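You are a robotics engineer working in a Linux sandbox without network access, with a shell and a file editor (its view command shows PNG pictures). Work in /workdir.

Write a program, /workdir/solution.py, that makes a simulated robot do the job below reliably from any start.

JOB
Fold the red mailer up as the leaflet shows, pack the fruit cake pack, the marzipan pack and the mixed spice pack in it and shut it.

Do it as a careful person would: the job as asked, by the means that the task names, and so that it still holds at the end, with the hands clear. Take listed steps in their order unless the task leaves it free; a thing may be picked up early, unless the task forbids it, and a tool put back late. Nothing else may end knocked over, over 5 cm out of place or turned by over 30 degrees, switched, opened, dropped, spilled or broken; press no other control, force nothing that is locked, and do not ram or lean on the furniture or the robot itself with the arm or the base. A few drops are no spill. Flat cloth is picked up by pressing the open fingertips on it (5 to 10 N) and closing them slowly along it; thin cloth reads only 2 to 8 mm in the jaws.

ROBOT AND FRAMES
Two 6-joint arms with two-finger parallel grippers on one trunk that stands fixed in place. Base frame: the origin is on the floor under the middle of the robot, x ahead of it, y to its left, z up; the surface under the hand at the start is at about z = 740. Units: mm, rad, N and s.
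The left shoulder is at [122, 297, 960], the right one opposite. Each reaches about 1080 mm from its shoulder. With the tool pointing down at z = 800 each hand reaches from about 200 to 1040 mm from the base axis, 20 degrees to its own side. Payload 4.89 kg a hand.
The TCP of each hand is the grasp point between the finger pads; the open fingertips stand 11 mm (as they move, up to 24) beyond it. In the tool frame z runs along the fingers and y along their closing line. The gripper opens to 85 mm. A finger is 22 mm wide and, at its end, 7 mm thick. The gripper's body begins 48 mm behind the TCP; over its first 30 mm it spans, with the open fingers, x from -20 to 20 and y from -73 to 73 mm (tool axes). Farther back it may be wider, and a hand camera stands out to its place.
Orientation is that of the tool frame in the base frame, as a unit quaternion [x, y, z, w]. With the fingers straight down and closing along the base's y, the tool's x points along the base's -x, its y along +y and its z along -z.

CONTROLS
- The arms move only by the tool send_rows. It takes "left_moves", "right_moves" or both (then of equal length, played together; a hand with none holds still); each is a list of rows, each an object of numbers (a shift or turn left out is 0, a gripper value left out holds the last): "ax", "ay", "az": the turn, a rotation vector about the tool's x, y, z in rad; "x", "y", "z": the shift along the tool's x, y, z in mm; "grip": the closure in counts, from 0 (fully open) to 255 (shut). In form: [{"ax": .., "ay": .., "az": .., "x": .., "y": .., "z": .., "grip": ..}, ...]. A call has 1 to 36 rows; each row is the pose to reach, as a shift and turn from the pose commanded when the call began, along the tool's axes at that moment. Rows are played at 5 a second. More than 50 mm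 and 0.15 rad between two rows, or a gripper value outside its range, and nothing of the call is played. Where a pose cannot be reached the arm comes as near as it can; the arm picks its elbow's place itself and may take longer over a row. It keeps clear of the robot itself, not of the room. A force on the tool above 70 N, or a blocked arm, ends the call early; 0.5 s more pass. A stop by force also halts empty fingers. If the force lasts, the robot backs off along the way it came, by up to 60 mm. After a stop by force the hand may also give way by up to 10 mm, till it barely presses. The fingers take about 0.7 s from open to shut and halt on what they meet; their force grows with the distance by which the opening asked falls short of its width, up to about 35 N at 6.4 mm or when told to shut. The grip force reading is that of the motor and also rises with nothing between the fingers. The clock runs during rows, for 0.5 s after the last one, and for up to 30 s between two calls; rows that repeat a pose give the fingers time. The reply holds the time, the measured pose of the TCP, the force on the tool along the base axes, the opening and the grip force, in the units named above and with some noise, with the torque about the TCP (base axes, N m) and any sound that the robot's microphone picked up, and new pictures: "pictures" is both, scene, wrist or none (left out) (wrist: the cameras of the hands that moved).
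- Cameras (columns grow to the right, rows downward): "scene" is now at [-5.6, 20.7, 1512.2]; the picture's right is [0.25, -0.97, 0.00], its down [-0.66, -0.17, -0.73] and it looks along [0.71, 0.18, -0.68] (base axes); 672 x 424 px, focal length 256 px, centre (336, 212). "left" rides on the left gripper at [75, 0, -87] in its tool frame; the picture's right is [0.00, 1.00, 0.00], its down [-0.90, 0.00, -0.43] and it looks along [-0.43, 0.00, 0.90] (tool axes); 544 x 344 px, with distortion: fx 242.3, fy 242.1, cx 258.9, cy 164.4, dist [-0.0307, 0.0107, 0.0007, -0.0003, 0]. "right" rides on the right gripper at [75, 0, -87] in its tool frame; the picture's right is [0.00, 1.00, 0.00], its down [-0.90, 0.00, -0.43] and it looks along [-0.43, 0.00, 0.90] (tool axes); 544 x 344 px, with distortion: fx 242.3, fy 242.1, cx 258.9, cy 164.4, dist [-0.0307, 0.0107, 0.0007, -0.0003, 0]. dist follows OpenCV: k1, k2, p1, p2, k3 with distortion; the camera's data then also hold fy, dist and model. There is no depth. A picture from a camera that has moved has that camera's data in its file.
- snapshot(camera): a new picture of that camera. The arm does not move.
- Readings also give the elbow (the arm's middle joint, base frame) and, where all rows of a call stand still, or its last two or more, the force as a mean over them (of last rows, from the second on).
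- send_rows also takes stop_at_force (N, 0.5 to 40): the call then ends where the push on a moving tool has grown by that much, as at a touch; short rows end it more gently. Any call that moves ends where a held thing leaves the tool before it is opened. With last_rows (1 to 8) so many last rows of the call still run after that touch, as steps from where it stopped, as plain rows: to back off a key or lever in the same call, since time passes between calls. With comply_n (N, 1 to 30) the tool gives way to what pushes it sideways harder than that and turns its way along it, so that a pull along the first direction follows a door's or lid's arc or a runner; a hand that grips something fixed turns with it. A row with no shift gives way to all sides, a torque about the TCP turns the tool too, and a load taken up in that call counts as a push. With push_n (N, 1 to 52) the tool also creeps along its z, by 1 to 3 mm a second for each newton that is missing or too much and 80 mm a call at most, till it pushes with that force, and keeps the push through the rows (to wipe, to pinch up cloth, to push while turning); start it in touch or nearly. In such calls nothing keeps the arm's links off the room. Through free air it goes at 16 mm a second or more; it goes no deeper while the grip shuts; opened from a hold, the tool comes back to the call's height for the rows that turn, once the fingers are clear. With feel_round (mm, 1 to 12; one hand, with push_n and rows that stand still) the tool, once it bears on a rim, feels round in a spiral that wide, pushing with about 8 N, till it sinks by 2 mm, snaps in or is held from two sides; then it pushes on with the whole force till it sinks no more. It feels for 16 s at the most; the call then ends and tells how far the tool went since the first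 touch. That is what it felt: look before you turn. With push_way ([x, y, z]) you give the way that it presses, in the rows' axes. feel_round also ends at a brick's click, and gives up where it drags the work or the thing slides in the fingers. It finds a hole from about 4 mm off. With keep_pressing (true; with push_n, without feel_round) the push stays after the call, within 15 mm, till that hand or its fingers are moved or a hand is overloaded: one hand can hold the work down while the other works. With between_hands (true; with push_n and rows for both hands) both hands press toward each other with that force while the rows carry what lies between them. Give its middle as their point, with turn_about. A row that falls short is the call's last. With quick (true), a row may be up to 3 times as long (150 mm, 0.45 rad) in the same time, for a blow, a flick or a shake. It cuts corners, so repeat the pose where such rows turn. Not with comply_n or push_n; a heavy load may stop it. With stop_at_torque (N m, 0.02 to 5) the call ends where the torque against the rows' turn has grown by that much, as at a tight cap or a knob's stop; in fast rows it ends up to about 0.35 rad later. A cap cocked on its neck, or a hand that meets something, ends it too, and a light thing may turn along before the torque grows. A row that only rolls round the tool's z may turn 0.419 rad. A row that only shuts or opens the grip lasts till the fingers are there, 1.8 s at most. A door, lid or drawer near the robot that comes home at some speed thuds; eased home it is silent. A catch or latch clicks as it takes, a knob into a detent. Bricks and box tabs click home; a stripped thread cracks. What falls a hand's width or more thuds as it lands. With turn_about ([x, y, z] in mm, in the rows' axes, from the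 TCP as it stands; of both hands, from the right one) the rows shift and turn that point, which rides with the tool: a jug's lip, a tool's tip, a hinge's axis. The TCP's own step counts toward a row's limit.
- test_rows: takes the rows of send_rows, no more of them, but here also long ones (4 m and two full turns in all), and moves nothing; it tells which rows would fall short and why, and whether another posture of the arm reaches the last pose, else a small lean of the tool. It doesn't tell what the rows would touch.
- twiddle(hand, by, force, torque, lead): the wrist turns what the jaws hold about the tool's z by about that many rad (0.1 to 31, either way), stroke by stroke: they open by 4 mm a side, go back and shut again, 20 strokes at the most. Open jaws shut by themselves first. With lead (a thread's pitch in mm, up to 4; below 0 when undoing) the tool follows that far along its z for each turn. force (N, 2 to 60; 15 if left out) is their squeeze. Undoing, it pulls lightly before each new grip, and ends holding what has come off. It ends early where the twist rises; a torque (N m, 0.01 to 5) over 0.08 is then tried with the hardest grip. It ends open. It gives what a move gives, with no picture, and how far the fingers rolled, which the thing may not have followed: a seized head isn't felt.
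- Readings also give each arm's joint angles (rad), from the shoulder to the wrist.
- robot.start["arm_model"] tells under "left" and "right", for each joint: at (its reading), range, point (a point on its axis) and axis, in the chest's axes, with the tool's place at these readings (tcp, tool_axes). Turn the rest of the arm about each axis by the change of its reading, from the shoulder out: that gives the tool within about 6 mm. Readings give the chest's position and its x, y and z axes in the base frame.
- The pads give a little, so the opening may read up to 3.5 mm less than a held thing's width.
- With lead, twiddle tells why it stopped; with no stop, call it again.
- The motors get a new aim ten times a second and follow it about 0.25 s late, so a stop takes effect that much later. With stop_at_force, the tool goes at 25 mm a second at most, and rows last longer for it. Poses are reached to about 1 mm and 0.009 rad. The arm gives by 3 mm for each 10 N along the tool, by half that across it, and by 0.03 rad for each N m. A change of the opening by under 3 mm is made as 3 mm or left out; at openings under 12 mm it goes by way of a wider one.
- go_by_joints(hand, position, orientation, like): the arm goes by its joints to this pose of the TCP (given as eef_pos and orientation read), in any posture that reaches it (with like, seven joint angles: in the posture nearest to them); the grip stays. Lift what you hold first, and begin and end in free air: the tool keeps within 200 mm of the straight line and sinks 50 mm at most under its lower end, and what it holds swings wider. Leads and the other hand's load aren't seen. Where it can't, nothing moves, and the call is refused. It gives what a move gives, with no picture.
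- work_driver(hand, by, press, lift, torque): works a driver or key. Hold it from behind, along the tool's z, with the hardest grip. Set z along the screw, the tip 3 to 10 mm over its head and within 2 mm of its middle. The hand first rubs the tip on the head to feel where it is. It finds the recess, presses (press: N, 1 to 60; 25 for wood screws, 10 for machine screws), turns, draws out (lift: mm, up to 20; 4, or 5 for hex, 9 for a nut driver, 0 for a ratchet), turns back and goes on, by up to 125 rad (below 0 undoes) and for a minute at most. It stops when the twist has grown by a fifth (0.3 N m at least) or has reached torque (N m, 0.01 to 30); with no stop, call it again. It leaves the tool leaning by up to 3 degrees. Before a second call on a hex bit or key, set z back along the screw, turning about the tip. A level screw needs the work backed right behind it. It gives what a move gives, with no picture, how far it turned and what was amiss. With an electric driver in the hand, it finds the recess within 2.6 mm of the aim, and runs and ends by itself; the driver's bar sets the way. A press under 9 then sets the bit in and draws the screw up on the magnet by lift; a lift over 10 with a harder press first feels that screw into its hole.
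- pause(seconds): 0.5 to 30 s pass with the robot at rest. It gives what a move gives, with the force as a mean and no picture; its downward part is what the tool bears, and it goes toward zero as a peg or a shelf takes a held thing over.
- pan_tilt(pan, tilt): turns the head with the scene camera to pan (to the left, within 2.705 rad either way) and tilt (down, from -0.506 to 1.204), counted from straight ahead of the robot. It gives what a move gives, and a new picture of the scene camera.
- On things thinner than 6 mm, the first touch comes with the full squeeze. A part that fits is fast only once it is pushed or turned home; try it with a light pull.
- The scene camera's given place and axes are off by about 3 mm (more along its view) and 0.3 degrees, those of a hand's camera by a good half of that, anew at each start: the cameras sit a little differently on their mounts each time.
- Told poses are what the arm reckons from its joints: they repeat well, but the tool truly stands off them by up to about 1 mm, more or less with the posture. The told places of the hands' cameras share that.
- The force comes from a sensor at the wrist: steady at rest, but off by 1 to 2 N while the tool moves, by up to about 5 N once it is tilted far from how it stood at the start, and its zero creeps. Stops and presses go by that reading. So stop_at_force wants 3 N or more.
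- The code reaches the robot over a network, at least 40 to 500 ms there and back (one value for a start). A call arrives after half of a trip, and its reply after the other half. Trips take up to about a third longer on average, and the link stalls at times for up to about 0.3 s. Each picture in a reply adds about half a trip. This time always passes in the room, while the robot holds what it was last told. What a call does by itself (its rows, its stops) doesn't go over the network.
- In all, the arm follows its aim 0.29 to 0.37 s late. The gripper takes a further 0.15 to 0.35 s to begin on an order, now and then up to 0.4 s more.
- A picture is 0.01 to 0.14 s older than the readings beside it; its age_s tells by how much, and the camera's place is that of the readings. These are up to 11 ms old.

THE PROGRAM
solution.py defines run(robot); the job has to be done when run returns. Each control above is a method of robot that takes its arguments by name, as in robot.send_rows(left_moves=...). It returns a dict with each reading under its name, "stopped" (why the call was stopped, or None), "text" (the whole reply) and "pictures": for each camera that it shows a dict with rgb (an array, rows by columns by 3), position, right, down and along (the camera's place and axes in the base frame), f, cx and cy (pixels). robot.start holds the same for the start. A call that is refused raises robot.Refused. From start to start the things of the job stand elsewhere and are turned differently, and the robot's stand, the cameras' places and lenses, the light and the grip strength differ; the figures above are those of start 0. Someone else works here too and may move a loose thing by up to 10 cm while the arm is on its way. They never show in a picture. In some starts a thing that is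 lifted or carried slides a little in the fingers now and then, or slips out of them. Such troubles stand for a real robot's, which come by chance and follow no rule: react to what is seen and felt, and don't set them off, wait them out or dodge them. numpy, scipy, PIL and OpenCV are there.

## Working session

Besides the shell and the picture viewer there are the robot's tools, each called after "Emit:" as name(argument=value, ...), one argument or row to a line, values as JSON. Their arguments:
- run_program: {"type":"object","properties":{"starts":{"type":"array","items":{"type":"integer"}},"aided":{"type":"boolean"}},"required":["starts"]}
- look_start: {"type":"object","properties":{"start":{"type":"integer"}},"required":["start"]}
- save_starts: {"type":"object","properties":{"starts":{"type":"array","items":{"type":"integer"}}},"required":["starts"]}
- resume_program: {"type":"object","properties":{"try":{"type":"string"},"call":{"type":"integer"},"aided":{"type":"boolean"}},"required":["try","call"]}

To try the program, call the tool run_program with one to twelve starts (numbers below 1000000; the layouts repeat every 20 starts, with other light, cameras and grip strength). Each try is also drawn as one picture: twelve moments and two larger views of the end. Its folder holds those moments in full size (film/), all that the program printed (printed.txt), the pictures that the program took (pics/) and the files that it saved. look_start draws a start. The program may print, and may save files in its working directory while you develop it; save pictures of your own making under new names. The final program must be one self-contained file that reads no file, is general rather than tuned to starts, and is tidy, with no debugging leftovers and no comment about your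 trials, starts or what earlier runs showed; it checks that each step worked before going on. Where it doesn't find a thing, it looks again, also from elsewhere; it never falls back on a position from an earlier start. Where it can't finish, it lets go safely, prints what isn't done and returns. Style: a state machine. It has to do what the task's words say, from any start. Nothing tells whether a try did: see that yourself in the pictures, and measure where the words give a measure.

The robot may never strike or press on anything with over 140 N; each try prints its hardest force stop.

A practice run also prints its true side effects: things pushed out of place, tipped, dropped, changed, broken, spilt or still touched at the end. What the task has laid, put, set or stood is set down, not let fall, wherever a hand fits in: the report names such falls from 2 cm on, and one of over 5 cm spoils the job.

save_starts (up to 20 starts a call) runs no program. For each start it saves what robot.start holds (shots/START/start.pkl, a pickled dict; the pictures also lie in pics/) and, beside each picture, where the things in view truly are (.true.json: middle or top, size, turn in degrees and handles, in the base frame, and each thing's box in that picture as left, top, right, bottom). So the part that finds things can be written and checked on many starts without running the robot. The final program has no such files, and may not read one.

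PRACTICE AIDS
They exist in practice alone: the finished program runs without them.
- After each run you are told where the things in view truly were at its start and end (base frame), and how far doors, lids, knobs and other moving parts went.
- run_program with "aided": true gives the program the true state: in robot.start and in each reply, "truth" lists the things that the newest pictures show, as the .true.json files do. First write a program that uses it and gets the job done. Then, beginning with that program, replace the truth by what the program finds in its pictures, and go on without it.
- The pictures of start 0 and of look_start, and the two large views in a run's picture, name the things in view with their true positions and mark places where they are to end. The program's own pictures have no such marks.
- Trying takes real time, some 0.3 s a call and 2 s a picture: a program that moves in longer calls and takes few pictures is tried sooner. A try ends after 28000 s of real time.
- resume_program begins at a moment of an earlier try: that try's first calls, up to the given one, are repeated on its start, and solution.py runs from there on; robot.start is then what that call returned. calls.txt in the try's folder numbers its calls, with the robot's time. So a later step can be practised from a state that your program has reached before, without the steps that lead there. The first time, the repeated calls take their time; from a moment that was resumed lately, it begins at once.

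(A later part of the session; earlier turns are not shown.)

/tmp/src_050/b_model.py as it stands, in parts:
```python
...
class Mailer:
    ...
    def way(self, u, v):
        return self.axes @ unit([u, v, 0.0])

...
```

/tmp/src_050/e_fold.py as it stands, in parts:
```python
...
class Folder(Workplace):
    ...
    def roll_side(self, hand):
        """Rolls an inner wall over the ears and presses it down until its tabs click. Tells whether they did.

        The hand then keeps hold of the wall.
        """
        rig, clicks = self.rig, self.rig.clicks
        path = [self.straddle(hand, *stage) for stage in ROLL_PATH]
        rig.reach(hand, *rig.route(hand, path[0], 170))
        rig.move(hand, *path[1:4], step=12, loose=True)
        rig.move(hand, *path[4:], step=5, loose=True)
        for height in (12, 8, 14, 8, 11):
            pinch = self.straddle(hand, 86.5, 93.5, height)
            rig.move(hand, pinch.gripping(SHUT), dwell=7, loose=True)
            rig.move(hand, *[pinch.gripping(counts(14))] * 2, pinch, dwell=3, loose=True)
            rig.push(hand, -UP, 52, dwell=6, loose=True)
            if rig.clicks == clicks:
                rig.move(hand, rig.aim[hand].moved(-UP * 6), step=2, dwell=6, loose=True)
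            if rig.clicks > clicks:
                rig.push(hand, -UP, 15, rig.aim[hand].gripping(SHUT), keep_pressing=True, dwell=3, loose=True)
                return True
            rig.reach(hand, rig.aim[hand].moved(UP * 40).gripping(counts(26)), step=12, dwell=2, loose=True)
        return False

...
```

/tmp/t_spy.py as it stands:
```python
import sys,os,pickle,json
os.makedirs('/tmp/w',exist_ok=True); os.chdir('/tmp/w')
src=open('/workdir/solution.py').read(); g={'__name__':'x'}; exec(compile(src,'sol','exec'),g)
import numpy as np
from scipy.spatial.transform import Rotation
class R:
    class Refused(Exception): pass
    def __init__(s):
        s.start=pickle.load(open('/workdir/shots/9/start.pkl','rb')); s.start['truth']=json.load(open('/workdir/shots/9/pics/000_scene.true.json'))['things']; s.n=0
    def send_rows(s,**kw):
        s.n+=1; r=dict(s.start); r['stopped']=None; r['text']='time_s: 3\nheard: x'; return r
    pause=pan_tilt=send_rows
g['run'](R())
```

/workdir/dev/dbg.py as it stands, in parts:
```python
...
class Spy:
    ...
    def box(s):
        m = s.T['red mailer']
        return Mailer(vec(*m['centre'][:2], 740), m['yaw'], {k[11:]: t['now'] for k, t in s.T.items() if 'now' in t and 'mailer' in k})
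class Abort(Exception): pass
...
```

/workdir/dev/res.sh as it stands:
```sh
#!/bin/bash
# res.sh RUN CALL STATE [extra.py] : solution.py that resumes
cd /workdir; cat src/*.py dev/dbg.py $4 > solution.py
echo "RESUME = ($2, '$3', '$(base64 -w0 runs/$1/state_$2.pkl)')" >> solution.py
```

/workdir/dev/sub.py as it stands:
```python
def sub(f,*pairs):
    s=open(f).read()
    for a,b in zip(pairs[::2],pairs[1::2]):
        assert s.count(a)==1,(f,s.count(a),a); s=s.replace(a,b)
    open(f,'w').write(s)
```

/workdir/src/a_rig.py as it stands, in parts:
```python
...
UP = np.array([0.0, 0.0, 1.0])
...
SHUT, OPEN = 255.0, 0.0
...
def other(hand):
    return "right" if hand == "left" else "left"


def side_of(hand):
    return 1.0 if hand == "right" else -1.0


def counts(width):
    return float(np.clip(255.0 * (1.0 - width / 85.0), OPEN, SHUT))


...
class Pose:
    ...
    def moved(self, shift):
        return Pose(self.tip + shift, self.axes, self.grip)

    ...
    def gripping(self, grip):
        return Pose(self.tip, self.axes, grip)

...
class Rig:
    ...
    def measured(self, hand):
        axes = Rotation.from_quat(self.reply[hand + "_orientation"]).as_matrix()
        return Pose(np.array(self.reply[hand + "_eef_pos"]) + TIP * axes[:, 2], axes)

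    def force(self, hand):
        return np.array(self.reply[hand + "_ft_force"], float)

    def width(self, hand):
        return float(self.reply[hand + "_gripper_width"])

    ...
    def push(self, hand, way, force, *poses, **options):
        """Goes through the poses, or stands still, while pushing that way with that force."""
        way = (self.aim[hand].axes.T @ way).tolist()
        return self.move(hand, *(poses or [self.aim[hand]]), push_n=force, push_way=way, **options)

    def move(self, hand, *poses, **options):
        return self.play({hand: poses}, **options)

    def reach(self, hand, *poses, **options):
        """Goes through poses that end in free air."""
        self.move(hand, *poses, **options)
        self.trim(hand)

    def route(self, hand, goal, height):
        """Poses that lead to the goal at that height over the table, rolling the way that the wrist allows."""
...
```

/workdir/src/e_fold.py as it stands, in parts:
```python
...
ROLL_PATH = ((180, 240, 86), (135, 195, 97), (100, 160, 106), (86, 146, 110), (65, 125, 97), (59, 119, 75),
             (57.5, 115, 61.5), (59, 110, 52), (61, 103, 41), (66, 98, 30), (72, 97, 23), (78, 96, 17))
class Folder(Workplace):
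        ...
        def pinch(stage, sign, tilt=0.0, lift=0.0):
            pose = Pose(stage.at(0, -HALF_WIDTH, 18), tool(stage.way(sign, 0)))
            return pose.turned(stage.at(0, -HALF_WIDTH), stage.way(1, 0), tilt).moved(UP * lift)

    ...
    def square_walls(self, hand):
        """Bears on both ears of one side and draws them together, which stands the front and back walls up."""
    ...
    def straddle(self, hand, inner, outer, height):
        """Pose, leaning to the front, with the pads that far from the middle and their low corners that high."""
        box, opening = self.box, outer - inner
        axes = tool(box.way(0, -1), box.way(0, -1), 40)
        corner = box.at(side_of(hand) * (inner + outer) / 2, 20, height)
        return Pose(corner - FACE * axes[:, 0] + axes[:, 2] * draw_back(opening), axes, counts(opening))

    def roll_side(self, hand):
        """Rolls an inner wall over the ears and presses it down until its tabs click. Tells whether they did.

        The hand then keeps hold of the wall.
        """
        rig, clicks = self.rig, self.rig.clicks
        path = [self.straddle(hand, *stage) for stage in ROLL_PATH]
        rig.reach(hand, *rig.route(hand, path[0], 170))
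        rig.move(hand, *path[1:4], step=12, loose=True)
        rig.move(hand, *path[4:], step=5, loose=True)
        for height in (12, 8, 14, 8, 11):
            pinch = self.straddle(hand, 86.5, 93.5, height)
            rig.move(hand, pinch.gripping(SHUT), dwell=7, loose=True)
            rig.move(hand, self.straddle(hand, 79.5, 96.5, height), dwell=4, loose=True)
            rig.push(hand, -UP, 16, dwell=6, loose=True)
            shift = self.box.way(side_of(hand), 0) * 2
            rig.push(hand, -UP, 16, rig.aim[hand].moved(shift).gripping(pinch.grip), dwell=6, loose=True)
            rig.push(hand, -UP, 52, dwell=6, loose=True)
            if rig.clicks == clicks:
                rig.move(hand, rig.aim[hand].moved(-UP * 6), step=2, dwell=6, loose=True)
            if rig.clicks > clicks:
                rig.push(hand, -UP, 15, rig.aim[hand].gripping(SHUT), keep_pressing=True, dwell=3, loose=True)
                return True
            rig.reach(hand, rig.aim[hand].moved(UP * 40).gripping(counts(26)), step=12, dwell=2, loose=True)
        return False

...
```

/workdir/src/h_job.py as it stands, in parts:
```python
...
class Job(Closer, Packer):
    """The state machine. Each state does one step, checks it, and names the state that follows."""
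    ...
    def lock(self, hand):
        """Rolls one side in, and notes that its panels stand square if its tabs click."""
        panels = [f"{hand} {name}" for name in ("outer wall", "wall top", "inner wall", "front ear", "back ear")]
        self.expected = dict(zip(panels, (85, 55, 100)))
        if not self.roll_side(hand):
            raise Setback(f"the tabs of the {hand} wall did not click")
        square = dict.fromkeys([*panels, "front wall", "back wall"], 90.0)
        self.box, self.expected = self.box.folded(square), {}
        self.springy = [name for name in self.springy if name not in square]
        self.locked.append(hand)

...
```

```bash
cd /workdir; awk '/== inner_walls/{c++} c==1' runs/051_start4/trace.txt | cut -c1-175 | sed 's/lock\/roll_side//; s/inner_walls\///' | head -36; f=runs/051_start4/trace.txt; n=$(grep -n '== pack' $f | head -1 | cut -d: -f1); tail -n +$n $f | grep 'slide\|inside\|!!\|pack \|set_down .[12][0-9]\|nudge.*(\|fit' | cut -c1-170
```

```text
== inner_walls after call 162
163 511s square_walls L14 w80 z80  Lbe=96 back=63 front=65 lid=-27  
164 513s square_walls L4 w80 z54    
165 514s square_walls L3 p10 w82/1.8 z48 l[0,0,6] back=68 front=70  
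166 520s square_walls L3 p18 w71/3.3 z34 l[0,0,17] back=92 front=92 lid=-44  
167 526s  R21 w60 z90 l[-1,-1,17]   
168 528s  R10 w60 z114 l[-1,0,18] Rinner=26 Rtop=3 Router=87  
169 534s  R25 w20/4.8 z30 l[0,0,17] r[0,2,9] Rinner=133 Rtop=30 Router=90 Rbe=90  
170 537s  R8 w9/27.6 z25 l[-2,2,18] r[-3,-4,10] Rinner=123 Rtop=56  
171 538s  R5 w17 z19 l[0,0,18] Rtop=47  
172 541s  R7 p16 w17 z15 l[1,0,18] r[-1,2,15] Rinner=112 Rtop=59  
173 543s  R7 p16 w9/9.6 z15 l[2,0,18] r[-3,-3,17] Rinner=119  
174 545s  R7 p52 w9/10.0 z14 l[4,0,18] r[-4,-5,52] Rinner=111 Rtop=69  
175 548s  R9 w10/10.5 z14 l[4,1,17] r[-4,-6,61] Rinner=109  
176 550s  R6 w26 z18 l[-1,1,19] Rinner=107 Rtop=61  
177 552s  R8 w9/36.9 z17 l[-1,1,18] Rinner=119  
178 554s  R5 w17 z17 l[-1,1,18] Rinner=113  
179 556s  R7 p16 w17 z15 l[-1,0,18] r[-3,-2,17] Rinner=106 Rtop=67  
180 558s  R7 p16 w9/9.4 z14 l[-2,0,19] r[-2,-1,16] Rinner=111 Rtop=69  
181 561s  R7 p52 w10/9.5 z14 l[0,0,18] r[-3,-4,52]   
182 563s  R9 w10/10.0 z14 l[0,0,18] r[-4,-4,62] Rinner=109 Rtop=71  
183 565s  R6 w26 z18 l[-2,-1,19] Rinner=107 Rtop=62  
184 568s  R8 w9/36.0 z21 l[-2,0,19] Rinner=119  
185 570s  R5 w17 z21 l[-1,-1,19] Rinner=114 Rtop=57  
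186 572s  R7 p16 w17 z14 l[-1,-1,18] r[-2,1,15] Rinner=99 Rtop=73  
187 574s  R7 p16 w10/12.9 z14 l[-1,-1,18] r[-2,0,15] Rinner=109 Rtop=69  
188 576s  R7 p52 w10/10.7 z14 l[-1,2,19] r[-5,-4,53] Rtop=71  
189 579s  R9 w10/10.5 z11 l[-1,2,18] r[-3,-3,59] Rinner=87 Rtop=94  ['heard: click, click']
190 581s  R4 p15 w10/37.0 z11 l[-1,0,18] r[-2,0,14]   
191 582s inner_walls L2 w65 z102 r[1,1,15]   ['row 2 (left hand): held thing left tool']
192 583s inner_walls L2 w65 z114 r[0,1,14]   
193 587s observe/look L15 pics w85 z280 r[-3,-1,16] lid=-29  
   fit True [-0.4  4.5] -0.2 {'Lfe': (98, 91)} 0.1s 
194 593s  L21 w60 z89 r[2,1,15]   
195 596s  L10 w60 z113 r[1,0,14] Linner=24 Ltop=5 Louter=86  
196 602s  L25 w19/2.9 z24 r[-9,-3,38] mail(731 122 742 -78) Lbe=90 Linner=130 Louter=90 Ltop=36 Lfe=90  ['row 25 (left hand): held thing left tool']
== pack after call 262
   pack spice (array([ 1.8, -3. ]), np.float64(-0.3)) 
   slide -0.5 true -1.2
271 834s stow/set_down L16 w36/5.0 z8  spic(730 97 753 11)  ['row 16 (left hand): force on tool changed by as much as was asked']
274 838s pack/spot_inside L1 w42 z76    
275 843s spot_inside/look L18 pics w85 z170    
   inside spice (array([-3.4, -3.6]), np.float64(-0.3)) [ 26.9 -16.2]
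278 851s pack/nudge L8 w0/29.0 z8  spic(736 65 753 11)  
280 854s pack/spot_inside L1 w0/29.1 z73    
281 858s spot_inside/look L18 pics w85 z170    
   inside spice (array([-2.4, -5.6]), np.float64(-1.4)) [ 61.6 -16.1]
== pack after call 281
   pack marzipan (array([-2.3,  1.3]), np.float64(0.4)) 
!! pack Setback('stopped in row 1 (right hand): the held thing left the tool; the commanded pose is now the measured one')
   fit True [-0.8  5.2] 0.4 {} 0.1s 
   pack cake (array([3.4, 6.8]), np.float64(-1.5)) 
   pack marzipan (array([ 5.1, -2.7]), np.float64(-0.1)) 
== pack after call 291
   pack marzipan (array([-1.9,  0.8]), np.float64(0.4)) 
   slide 0.2 true 2.5
300 912s stow/set_down R16 w34/7.5 z9  marz(734 139 752 -78)  
303 917s pack/spot_inside R1 w40 z76    
304 919s spot_inside/look R7 pics w85 z170    
   inside marzipan (array([-0.7, -2.5]), np.float64(0.3)) [-14.1  -0.8]
307 927s pack/nudge R8 w26 z8  marz(765 145 752 -78)  
309 930s pack/spot_inside R1 w26 z74    
310 934s spot_inside/look R18 pics w85 z170    
   inside marzipan (array([-0.7, -1.5]), np.float64(0.4)) [-14.9  30.9]
== pack after call 310
   pack cake (array([ 1.3, -2.9]), np.float64(0.3)) 
   slide -0.4 true -0.8
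319 962s stow/set_down L16 w44/5.0 z25  cake(717 143 760 101)  ['row 16 (left hand): force on tool changed by as much as was asked']
322 966s pack/spot_inside L1 w49 z94    
323 968s spot_inside/look L6 pics w85 z171    
   inside cake (array([-1.8, -3.5]), np.float64(0.3)) [-20.7 -18. ]
== pack after call 323
   fit True [-1.1  5.5] 0.2 {} 0.1s 
   fit True [-0.3  3.8] 0.4 {'tuck?': (82, 88)} 0.2s 
```

```bash
cd /workdir; python3 - <<'E'
import glob,re
for f in sorted(glob.glob('runs/049_*/trace.txt')+glob.glob('runs/050_*/trace.txt')):
    st={}; out=[]; w=''
    for l in open(f):
        if not l[:1].isdigit(): continue
        for k,v in re.findall(r'(\w+)=(-?\d+)',l): st[k]=int(v)
        if 'square_walls' in l and 'p18' in l: w=' '.join(l.split()[5:7])
        if 'roll_side R' in l and ('p52' in l or 'click' in l): out.append(f"{st['front']}/{st['back']}:{st['Rtop']}{'*' if 'click' in l else ''}")
    print(f[5:16],w,' '.join(out))
E
sed -n 1,60p dev/sim.py | cut -c1-220
```

```text
049_start0/ w71 z33 92/92:69 92/92:69 92/92:70 92/92:93*
049_start12 w72 z32 92/92:69 92/92:69 92/92:69 92/92:91*
049_start14 w70 z32 92/92:69 92/92:69 92/92:69 92/92:70 92/92:70 92/92:70 92/92:92*
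049_start16 w88 z27 91/87:91* 91/87:91
049_start3/ w73 z32 92/92:69 92/92:69 92/92:69 92/92:90*
049_start5/ w88 z26 90/87:93*
049_start7/ w88 z24 89/81:74 89/84:88*
049_start9/ w75 z31 92/91:70 92/91:91*
050_start1/ w74/4.0 z32 92/90:71 92/90:94*
050_start10 w70/3.5 z32 92/92:69 92/92:71 92/92:94*
050_start11 w73/4.8 z33 92/91:71 92/91:94*
050_start13 w72/3.5 z30 92/92:69 92/92:69 92/92:69 92/92:69 92/92:94*
050_start15 w88/1.5 z27 90/87:95*
050_start17 w69/3.6 z32 92/91:62 92/91:70 92/91:94*
050_start18 w72/4.2 z33 92/92:69 92/92:92*
050_start19 w72/3.2 z32 92/91:68 92/91:71 92/91:95*
050_start2/ w70/3.5 z33 92/92:69 92/90:71 92/90:94*
050_start4/ w72/4.1 z33 92/92:69 92/92:69 92/92:69 92/92:70 92/92:91*
050_start6/ w70/3.4 z34 92/91:69 92/91:90*
050_start8/ w75/3.4 z32 92/92:70 92/88:94* 92/88:94
"""Rough offline model of the cell, for designing motions."""
import numpy as np, mujoco, cv2, pickle, copy
from scipy.spatial.transform import Rotation as Rot
from scipy.spatial import ConvexHull
unit=lambda v: np.asarray(v,float)/np.linalg.norm(v)
exec(open('/workdir/dev/kin.py').read())
sym=lambda P:P+[(-u,v) for u,v in P[::-1]]
PAN={'base':(None,None,None,0,sym([(93.4,-58.9),(93.4,58.9)])),
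 'front wall':('base',(0,-58.9),(-1,0),180,sym([(90,-116.2),(90,-58.9)])),
 'back wall':('base',(0,58.9),(1,0),180,sym([(90,58.9),(90,117)])),
 'lid':('back wall',(0,117),(1,0),164,sym([(82,117),(82,231.6)])),
 'tuck flap':('lid',(0,231.6),(1,0),152,sym([(76,231.6),(76,268),(71,279),(60,283.5)]))}
for n,s in(('right',1),('left',-1)):
    m=lambda P:[(s*u,v) for u,v in P]
    PAN[n+' front ear']=('front wall',(s*90,0),(0,-s),52,m([(90,-62),(141,-62),(143.5,-64.5),(143.5,-98.5),(119,-112),(90,-114.2)]))
    PAN[n+' back ear']=('back wall',(s*90,0),(0,-s),52,m([(90,62),(141,62),(143.5,64.5),(143.5,99),(119,112.5),(90,115)]))
    PAN[n+' outer wall']=('base',(s*93.4,0),(0,-s),119,m([(93.4,-60),(151.5,-60),(151.5,60),(93.4,60)]))
    PAN[n+' wall top']=(n+' outer wall',(s*151.5,0),(0,-s),112,m([(151.5,-56),(158.2,-56),(158.2,56),(151.5,56)]))
    PAN[n+' inner wall']=(n+' wall top',(s*158.2,0),(0,-s),112,m([(158.2,-55.7),(212.7,-53),(212.7,53),(158.2,55.7)]))
    PAN[n+' lid wing']=('lid',(s*82,0),(0,-s),105,m([(82,120),(94,124),(108,136),(120,152),(129.5,168),(129.5,208),(82,225)]))
PACKS={'fruit cake pack':((96,44,30),.08,(230,220,190)),'marzipan pack':((72,34,18),.04,(220,190,40)),'mixed spice pack':((56,36,20),.02,(30,130,60))}
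def f(v,k=1e-3): return ' '.join(f'{x*k:.6g}' for x in np.ravel(v))
def prism(P,ax,a,b):
    return np.array([np.insert(np.array(p,float),ax,t) for p in P for t in(a,b)])
def circ(r,n=12,c=(0,0)): return [(c[0]+r*np.cos(t),c[1]+r*np.sin(t)) for t in np.arange(n)*2*np.pi/n]
def bar(a,b,r): return circ(r,8,a)+circ(r,8,b)
class Sim:
    class Refused(Exception): pass
    def __init__(s,start=12,pos=(690,20),yaw=-90,edge=600,packs=None,rest=None,ratio=1.,table=None):
        s.args=dict(start=start,pos=pos,yaw=yaw,edge=edge,packs=packs,rest=rest,ratio=ratio,table=table)
        st=pickle.load(open(f'/workdir/shots/{start}/start.pkl','rb')); s.st=st; s.ratio=ratio
        s.arm={h:Arm(st['arm_model'][h],np.array(st['chest position'])) for h in('left','right')}
        s.q={h:s.arm[h].q0.copy() for h in s.arm}; s.verts={}; s.col={}; meshes=[]
        def geom(name,V,col,cls,mass=None):
            s.verts[name]=np.array(V,float); s.col[name]=col; meshes.append(f'<mesh name="{name}" vertex="{f(V)}"/>')
            return f'<geom name="{name}" type="mesh" mesh="{name}" class="{cls}"'+(f' mass="{mass}"' if mass else '')+'/>'
        def panel(n):
            par,pv,ax,L,P=PAN[n]; V=prism(P,2,-1.5,1.5); area=ConvexHull(P).volume
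            x=f'<body name="{n}">' if par else f'<body name="{n}" pos="{f([*pos,741.5])}" euler="0 0 {np.radians(yaw)}"><freejoint name="base"/>'
            if par: x+=f'<joint name="{n}" pos="{f([*pv,0])}" axis="{ax[0]} {ax[1]} 0" damping="{L*2e-5}" armature="3e-5"/>'
            x+=geom(n,V,(190,40,40) if par else (150,30,30),'card',area*5e-7)
            if not par: x+=''.join(f'<geom name="foot{i}{k}" type="sphere" size=".0016" pos="{f([i*90,k*56,0])}" mass="1e-5" friction=".45" priority="2" solref=".008 1" contype="0" conaffinity="8"/>' for i in(-1,1) for k
            return x+''.join(panel(k) for k in PAN if PAN[k][0]==n)+'</body>'
        body=panel('base'); eq=act=exc=''
        for n in('left','right'):
            exc+=f'<exclude body1="{n} outer wall" body2="{n} inner wall"/>'
        for h in('left','right'):
            p=st[h+'_eef_pos']; c=(90,110,200) if h=='left' else (90,170,110); cl='g'+h[0]
            body+=f'<body name="{h}_m" mocap="true" pos="{f(p)}" quat="0 0 1 0"><site name="{h}_m"/></body>'
            body+=f'<body name="{h}" pos="{f(p)}" quat="0 0 1 0" gravcomp="1"><joint name="{h}" type="free"/><site name="{h}"/><inertial pos="0 0 0" mass="1.5" diaginertia=".01 .01 .01"/>'
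            body+=geom(h+'_palm',prism([(-28,-49),(28,-49),(42,-80),(38,-98),(-38,-98),(-42,-80)],0,-19,19),c,cl)
            body+=geom(h+'_can',prism(circ(38),2,-95,-215),c,cl)+geom(h+'_plug',prism([(-33,-22),(-54,-22),(-54,22),(-33,22)],2,-80,-125),c,cl)
            body+=geom(h+'_cam',prism([(63,-93),(83,-82),(100,-104),(78,-116)],1,-22,22),c,cl)+geom(h+'_stalk',prism(bar((36,-120),(70,-103),5),1,-10,10),c,cl)
            for k in(1,-1):
                n=f'{h}{k}'; m=lambda P:[(k*y,z) for y,z in P]; I='<inertial pos="0 0 0" mass=".02" diaginertia="1e-5 1e-5 1e-5"/>'
                body+=f'<body name="{n}a" gravcomp="1">{I}<joint name="{n}a" pos="{f([0,k*13.2,-78])}" axis="{k} 0 0" armature=".002" damping=".3"/>'
                body+=geom(n+'_link',prism(m(bar((13.2,-78),(38,-48.5),6)),0,-19,19),c,cl)+geom(n+'_link2',prism(m(bar((38,-48.5),(50.2,-34),5.5)),0,-14.5,14.5),c,cl)
                body+=f'<body name="{n}f" gravcomp="1">{I}<joint name="{n}f" pos="{f([0,k*50.2,-34])}" axis="{k} 0 0" armature=".002"/>'
                body+=geom(n+'_pad',prism(m([(42.5,-27),(49.4,-27),(49.4,10.5),(42.5,10.5)]),0,-11,11),(200,200,200),cl)
                body+=geom(n+'_back',prism(m([(49,-28),(55.5,-28),(54,4),(49,4)]),0,-8,8),c,cl)
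```

```bash
cd /workdir
python3 - <<'E'
exec(open('dev/sub.py').read())
sub('src/e_fold.py','''            rig.move(hand, self.straddle(hand, 79.5, 96.5, height), dwell=4, loose=True)
            rig.push(hand, -UP, 16, dwell=6, loose=True)
            shift = self.box.way(side_of(hand), 0) * 2
            rig.push(hand, -UP, 16, rig.aim[hand].moved(shift).gripping(pinch.grip), dwell=6, loose=True)
''','''            rig.move(hand, *[pinch.gripping(counts(14))] * 2, pinch, dwell=3, loose=True)
''')
E
cat > dev/x1.py <<'E'
def inner_walls(s):
    rig = s.rig
    s.square_walls('left')
    hand = 'right'; path = [s.straddle(hand, *stage) for stage in ROLL_PATH]
    rig.reach(hand, *rig.route(hand, path[0], 170))
    rig.move(hand, *path[1:4], step=12, loose=True)
    rig.move(hand, *path[4:], step=5, loose=True)
    for k in range(10):
        T = s.spy.T; print(2 * k, T['red mailer front wall']['now'], T['red mailer back wall']['now'], T['red mailer lid']['now'], rig.force('left'), rig.width('left'), round(rig.measured('left').tip[2] - 740, 1), T['red mailer right wall top']['now'])
        rig.move('left', rig.aim['left'].moved(UP * 2), dwell=2, loose=True)
    raise Abort()
Job.inner_walls = inner_walls
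E
bash dev/res.sh 050_start4 162 inner_walls dev/x1.py
```

```text
(no output)
```

Emit:
resume_program(
  try="050_start4",
  call=162,
  aided=true,
)

```text
start 4: the program ran to its end; ended at 549 s after 17 calls; force stops 0; side effects: gift box left front ear is still touched; gift box left back ear is still touched; gift box right side is still touched; gift box right inner is still touched; picture: runs/052_start4/film.png
truly, at the start (base frame, mm): red mailer middle [912.0, 280.0, 741.0], turned 106.0 degrees; fruit cake pack middle [794.0, 687.0, 755.0], turned -163.0 degrees; red mailer inside top [909.0, 279.0, 743.0], turned 106.0 degrees; marzipan pack middle [899.0, -90.0, 749.0], turned -139.0 degrees; mixed spice pack middle [812.0, -54.0, 750.0], turned 17.0 degrees; red mailer right lid wing middle [715.0, 332.0, 741.0], turned to 0.0 degrees (shut 90.0, open 0.0); red mailer right back ear middle [798.0, 368.0, 741.0], turned to 0.0 degrees (shut 90.0, open 0.0); red mailer tuck flap middle [665.0, 211.0, 741.0], turned to -0.0 degrees (shut 90.0, open 0.0); red mailer lid middle [744.0, 233.0, 741.0], turned to -0.0 degrees (shut 90.0, open 0.0); red mailer right inner wall middle [862.0, 460.0, 741.0], turned to 0.0 degrees (shut 90.0, open 0.0); red mailer right wall top middle [871.0, 429.0, 741.0], turned to 0.0 degrees (shut 90.0, open 0.0); red mailer back wall middle [828.0, 256.0, 741.0], turned to -0.0 degrees (shut 90.0, open 0.0); red mailer right outer wall middle [879.0, 398.0, 741.0], turned to -0.0 degrees (shut 90.0, open 0.0); red mailer left lid wing middle [771.0, 133.0, 741.0], turned to 0.0 degrees (shut 90.0, open 0.0); red mailer right front ear middle [965.0, 415.0, 741.0], turned to -0.0 degrees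 (shut 90.0, open 0.0); red mailer left back ear middle [860.0, 145.0, 741.0], turned to 0.0 degrees (shut 90.0, open 0.0)
truly, at the end (base frame, mm): red mailer middle [734.0, 121.0, 741.0], turned -79.0 degrees; red mailer inside top [738.0, 121.0, 743.0], turned -79.0 degrees; marzipan pack middle [876.0, -179.0, 749.0], turned -164.0 degrees; red mailer right inner wall middle [750.0, 40.0, 777.0], turned to 129.2 degrees (shut 90.0, open 0.0); red mailer right outer wall middle [752.0, 29.0, 771.0], turned to 90.4 degrees (shut 90.0, open 0.0); red mailer right back ear middle [783.0, 38.0, 769.0], turned to 90.0 degrees (shut 90.0, open 0.0); red mailer right wall top middle [751.0, 32.0, 802.0], turned to 36.5 degrees (shut 90.0, open 0.0); red mailer left back ear middle [750.0, 213.0, 769.0], turned to 95.2 degrees (shut 90.0, open 0.0); red mailer right front ear middle [719.0, 26.0, 769.0], turned to 90.0 degrees (shut 90.0, open 0.0); red mailer left outer wall middle [713.0, 231.0, 764.0], turned to 48.9 degrees (shut 90.0, open 0.0); red mailer left front ear middle [686.0, 203.0, 769.0], turned to 90.1 degrees (shut 90.0, open 0.0); red mailer left inner wall middle [707.0, 263.0, 818.0], turned to 20.0 degrees (shut 90.0, open 0.0); red mailer left lid wing middle [799.0, 238.0, 851.0], turned to 0.1 degrees (shut 90.0, open 0.0); red mailer back wall middle [792.0, 132.0, 771.0], turned to 91.3 degrees (shut 90.0, open 0.0); red mailer right lid wing middle [838.0, 35.0, 851.0], turned to 0.1 degrees (shut 90.0, open 0.0); red mailer front wall middle [677.0, 110.0, 770.0], turned to 91.2 degrees (shut 90.0, open 0.0)
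truly, parts that move: red mailer right lid wing turns from 90 (shut) to 0 (open) degrees: 0 at the start, 0 to 0.1 on the way, 0.1 at the end; red mailer right back ear turns from 90 (shut) to 0 (open) degrees: 0 at the start, 0 to 94.3 on the way, 90 at the end; red mailer tuck flap turns from 90 (shut) to 0 (open) degrees: -0 at the start, -0 to -0 on the way, -0 at the end; red mailer lid turns from 90 (shut) to 0 (open) degrees: -0 at the start, -44.2 to -0 on the way, -44.2 at the end; red mailer right inner wall turns from 90 (shut) to 0 (open) degrees: 0 at the start, 0 to 132.9 on the way, 129.2 at the end; red mailer right wall top turns from 90 (shut) to 0 (open) degrees: 0 at the start, 0 to 36.5 on the way, 36.5 at the end; red mailer back wall turns from 90 (shut) to 0 (open) degrees: -0 at the start, -0 to 91.7 on the way, 91.3 at the end; red mailer right outer wall turns from 90 (shut) to 0 (open) degrees: -0 at the start, -0 to 90.5 on the way, 90.4 at the end
0 92.3 91.6 -44.2 [-0.4 -0.3 16.6] 70.7 33.8 29.2
2 92.3 91.6 -44.2 [-0.6 -0.8 15.8] 70.7 34.0 32.9
4 92.3 91.6 -44.2 [ 3.2  1.6 11.4] 70.4 34.2 34.5
6 92.3 91.6 -44.2 [0.8 0.8 9.4] 70.1 34.8 35.3
8 92.3 91.6 -44.2 [0.2 0.8 6.9] 69.8 35.5 35.8
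10 92.3 91.5 -44.2 [-0.6  0.1  5. ] 69.1 36.5 36.1
12 92.3 91.5 -44.2 [-0.3 -0.3  4.2] 68.8 37.8 36.2
14 92.3 91.5 -44.2 [1.  0.4 3.4] 68.5 39.7 36.4
16 92.3 91.5 -44.2 [ 0.4 -0.3  2.3] 67.9 40.8 36.4
18 92.3 91.5 -44.2 [-0.1 -0.5  1.8] 67.9 43.1 36.5
abort 
calls 179 time 549.0
```

```bash
cd /workdir; python3 - <<'E'
exec(open('dev/sub.py').read())
sub('dev/x1.py','''    for k in range(10):''','''    pinch = s.straddle(hand, 86.5, 93.5, 12)
    rig.move(hand, pinch.gripping(SHUT), dwell=7, loose=True)
    rig.move(hand, s.straddle(hand, 81, 99, 12), dwell=3, loose=True)
    for k in range(16):''')
E
bash dev/res.sh 050_start4 162 inner_walls dev/x1.py
```

```text
(no output)
```

Emit:
resume_program(
  try="050_start4",
  call=162,
  aided=true,
)

```text
start 4: the program ran to its end; ended at 566 s after 27 calls; force stops 0; side effects: gift box right side is still touched; gift box right inner is still touched; picture: runs/053_start4/film.png
truly, at the start (base frame, mm): red mailer middle [912.0, 280.0, 741.0], turned 106.0 degrees; fruit cake pack middle [794.0, 687.0, 755.0], turned -163.0 degrees; red mailer inside top [909.0, 279.0, 743.0], turned 106.0 degrees; marzipan pack middle [899.0, -90.0, 749.0], turned -139.0 degrees; mixed spice pack middle [812.0, -54.0, 750.0], turned 17.0 degrees; red mailer right lid wing middle [715.0, 332.0, 741.0], turned to 0.0 degrees (shut 90.0, open 0.0); red mailer right back ear middle [798.0, 368.0, 741.0], turned to 0.0 degrees (shut 90.0, open 0.0); red mailer tuck flap middle [665.0, 211.0, 741.0], turned to -0.0 degrees (shut 90.0, open 0.0); red mailer lid middle [744.0, 233.0, 741.0], turned to -0.0 degrees (shut 90.0, open 0.0); red mailer right inner wall middle [862.0, 460.0, 741.0], turned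 to 0.0 degrees (shut 90.0, open 0.0); red mailer right wall top middle [871.0, 429.0, 741.0], turned to 0.0 degrees (shut 90.0, open 0.0); red mailer back wall middle [828.0, 256.0, 741.0], turned to -0.0 degrees (shut 90.0, open 0.0); red mailer right outer wall middle [879.0, 398.0, 741.0], turned to -0.0 degrees (shut 90.0, open 0.0); red mailer left lid wing middle [771.0, 133.0, 741.0], turned to 0.0 degrees (shut 90.0, open 0.0); red mailer right front ear middle [965.0, 415.0, 741.0], turned to -0.0 degrees (shut 90.0, open 0.0); red mailer left back ear middle [860.0, 145.0, 741.0], turned to 0.0 degrees (shut 90.0, open 0.0)
truly, at the end (base frame, mm): red mailer middle [736.0, 118.0, 741.0], turned -79.0 degrees; red mailer inside top [740.0, 119.0, 743.0], turned -79.0 degrees; marzipan pack middle [876.0, -179.0, 749.0], turned -164.0 degrees; mixed spice pack middle [684.0, 515.0, 750.0], turned 9.0 degrees; red mailer right inner wall middle [752.0, 37.0, 776.0], turned to 122.0 degrees (shut 90.0, open 0.0); red mailer right outer wall middle [754.0, 27.0, 771.0], turned to 90.1 degrees (shut 90.0, open 0.0); red mailer right back ear middle [788.0, 37.0, 772.0], turned to 89.7 degrees (shut 90.0, open 0.0); red mailer right wall top middle [753.0, 29.0, 802.0], turned to 46.4 degrees (shut 90.0, open 0.0); red mailer right front ear middle [718.0, 23.0, 772.0], turned to 89.7 degrees (shut 90.0, open 0.0); red mailer left inner wall middle [708.0, 260.0, 818.0], turned to 20.0 degrees (shut 90.0, open 0.0); red mailer left back ear middle [754.0, 212.0, 772.0], turned to 93.4 degrees (shut 90.0, open 0.0); red mailer left outer wall middle [714.0, 228.0, 764.0], turned to 48.9 degrees (shut 90.0, open 0.0); red mailer left front ear middle [683.0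, 200.0, 772.0], turned to 88.9 degrees (shut 90.0, open 0.0); red mailer left lid wing middle [813.0, 238.0, 847.0], turned to -0.0 degrees (shut 90.0, open 0.0); red mailer back wall middle [797.0, 130.0, 771.0], turned to 84.0 degrees (shut 90.0, open 0.0); red mailer right lid wing middle [853.0, 36.0, 847.0], turned to 0.1 degrees (shut 90.0, open 0.0)
truly, parts that move: red mailer right lid wing turns from 90 (shut) to 0 (open) degrees: 0 at the start, 0 to 0.1 on the way, 0.1 at the end; red mailer right back ear turns from 90 (shut) to 0 (open) degrees: 0 at the start, 0 to 94.3 on the way, 89.7 at the end; red mailer tuck flap turns from 90 (shut) to 0 (open) degrees: -0 at the start, -0 to -0 on the way, -0 at the end; red mailer lid turns from 90 (shut) to 0 (open) degrees: -0 at the start, -44.3 to -0 on the way, -44.3 at the end; red mailer right inner wall turns from 90 (shut) to 0 (open) degrees: 0 at the start, 0 to 130.8 on the way, 122 at the end; red mailer right wall top turns from 90 (shut) to 0 (open) degrees: 0 at the start, 0 to 57.4 on the way, 46.4 at the end; red mailer back wall turns from 90 (shut) to 0 (open) degrees: -0 at the start, -0 to 91.5 on the way, 84 at the end; red mailer right outer wall turns from 90 (shut) to 0 (open) degrees: -0 at the start, -0 to 90.6 on the way, 90.1 at the end
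0 92.3 91.3 -44.3 [-1.6  0.2 18.3] 71.3 32.5 51.4
2 92.3 91.5 -44.3 [ 0.3  2.  13.6] 70.7 32.9 50.7
4 92.3 91.5 -44.3 [-0.6  2.3 12.2] 70.4 33.3 50.7
6 92.3 91.1 -44.3 [-0.2 -1.   9.1] 70.1 34.2 49.7
8 92.3 90.2 -44.3 [-0.5  0.5  7. ] 69.8 35.1 48.8
10 92.3 89.5 -44.3 [-0.2  0.5  5.6] 69.1 36.3 48.3
12 92.3 88.2 -44.3 [ 1.  -0.1  5.6] 69.1 37.7 48.0
14 92.3 86.4 -44.3 [0.5 0.  4.4] 69.8 39.4 47.6
16 92.3 84.8 -44.3 [-0.2 -0.3  3.4] 68.8 41.1 47.6
18 92.3 84.5 -44.3 [-0.8 -0.7  2.5] 68.5 42.3 47.3
20 92.3 84.3 -44.3 [-0.3 -0.6  2.1] 67.9 44.3 47.0
22 92.3 84.2 -44.3 [-0.7 -1.2  2.3] 67.6 46.4 46.8
24 92.3 84.1 -44.3 [-0.7 -0.5  1.8] 67.3 48.2 46.5
26 92.3 84.0 -44.3 [-0.5  0.  -0.2] 66.0 58.4 46.4
28 92.3 84.0 -44.3 [ 0.  -0.4 -0.1] 66.0 60.5 46.4
30 92.3 84.0 -44.3 [ 0.2 -0.1  0. ] 66.0 62.9 46.4
abort 
calls 189 time 565.7
```

```bash
cd /workdir
python3 - <<'E'
exec(open('dev/sub.py').read())
sub('src/e_fold.py','''    def roll_side(self, hand):
        """Rolls an inner wall over the ears and presses it down until its tabs click. Tells whether they did.

        The hand then keeps hold of the wall.
        """
''','''    def roll_side(self, hand, squared):
        """Rolls an inner wall over the ears and presses it down until its tabs click. Tells whether they did.

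        The hand then keeps hold of the wall. If the other hand has `squared` the walls, it eases off for the press,
        because the wall's top does not get past a back wall that leans in.
        """
''',
'''for height in (12, 8, 14, 8, 11):''','''for height, ease in ((12, 13), (8, 4), (14, -9), (8, 5), (11, -13), (8, 11)):''',
'''            rig.move(hand, *[pinch.gripping(counts(14))] * 2, pinch, dwell=3, loose=True)
''','''            rig.move(hand, pinch.gripping(counts(16)), dwell=2, loose=True)
            if squared:
                rig.move(other(hand), rig.aim[other(hand)].moved(UP * ease), step=3, dwell=4, loose=True)
            rig.move(hand, pinch, dwell=4, loose=True)
''')
sub('src/h_job.py','self.roll_side(hand)','self.roll_side(hand, not self.locked)')
E
bash dev/mk.sh; python3 /tmp/t_spy.py | tail -1; python3 dev/ghost.py 3 | cut -c1-200
```

```text
calls 55 time 0.0
The mailer is folded, packed and shut.
3 W [680. 145.] marz:r0/0>[ 855. -165.]e75 mixe:l180/0>[800. 565.]e195 drag52 turn235 turn-244 L R L | 824s 285 calls 34 looks cpu 6
     ['arms 4 lid_flaps/swing_wing/fork']
```

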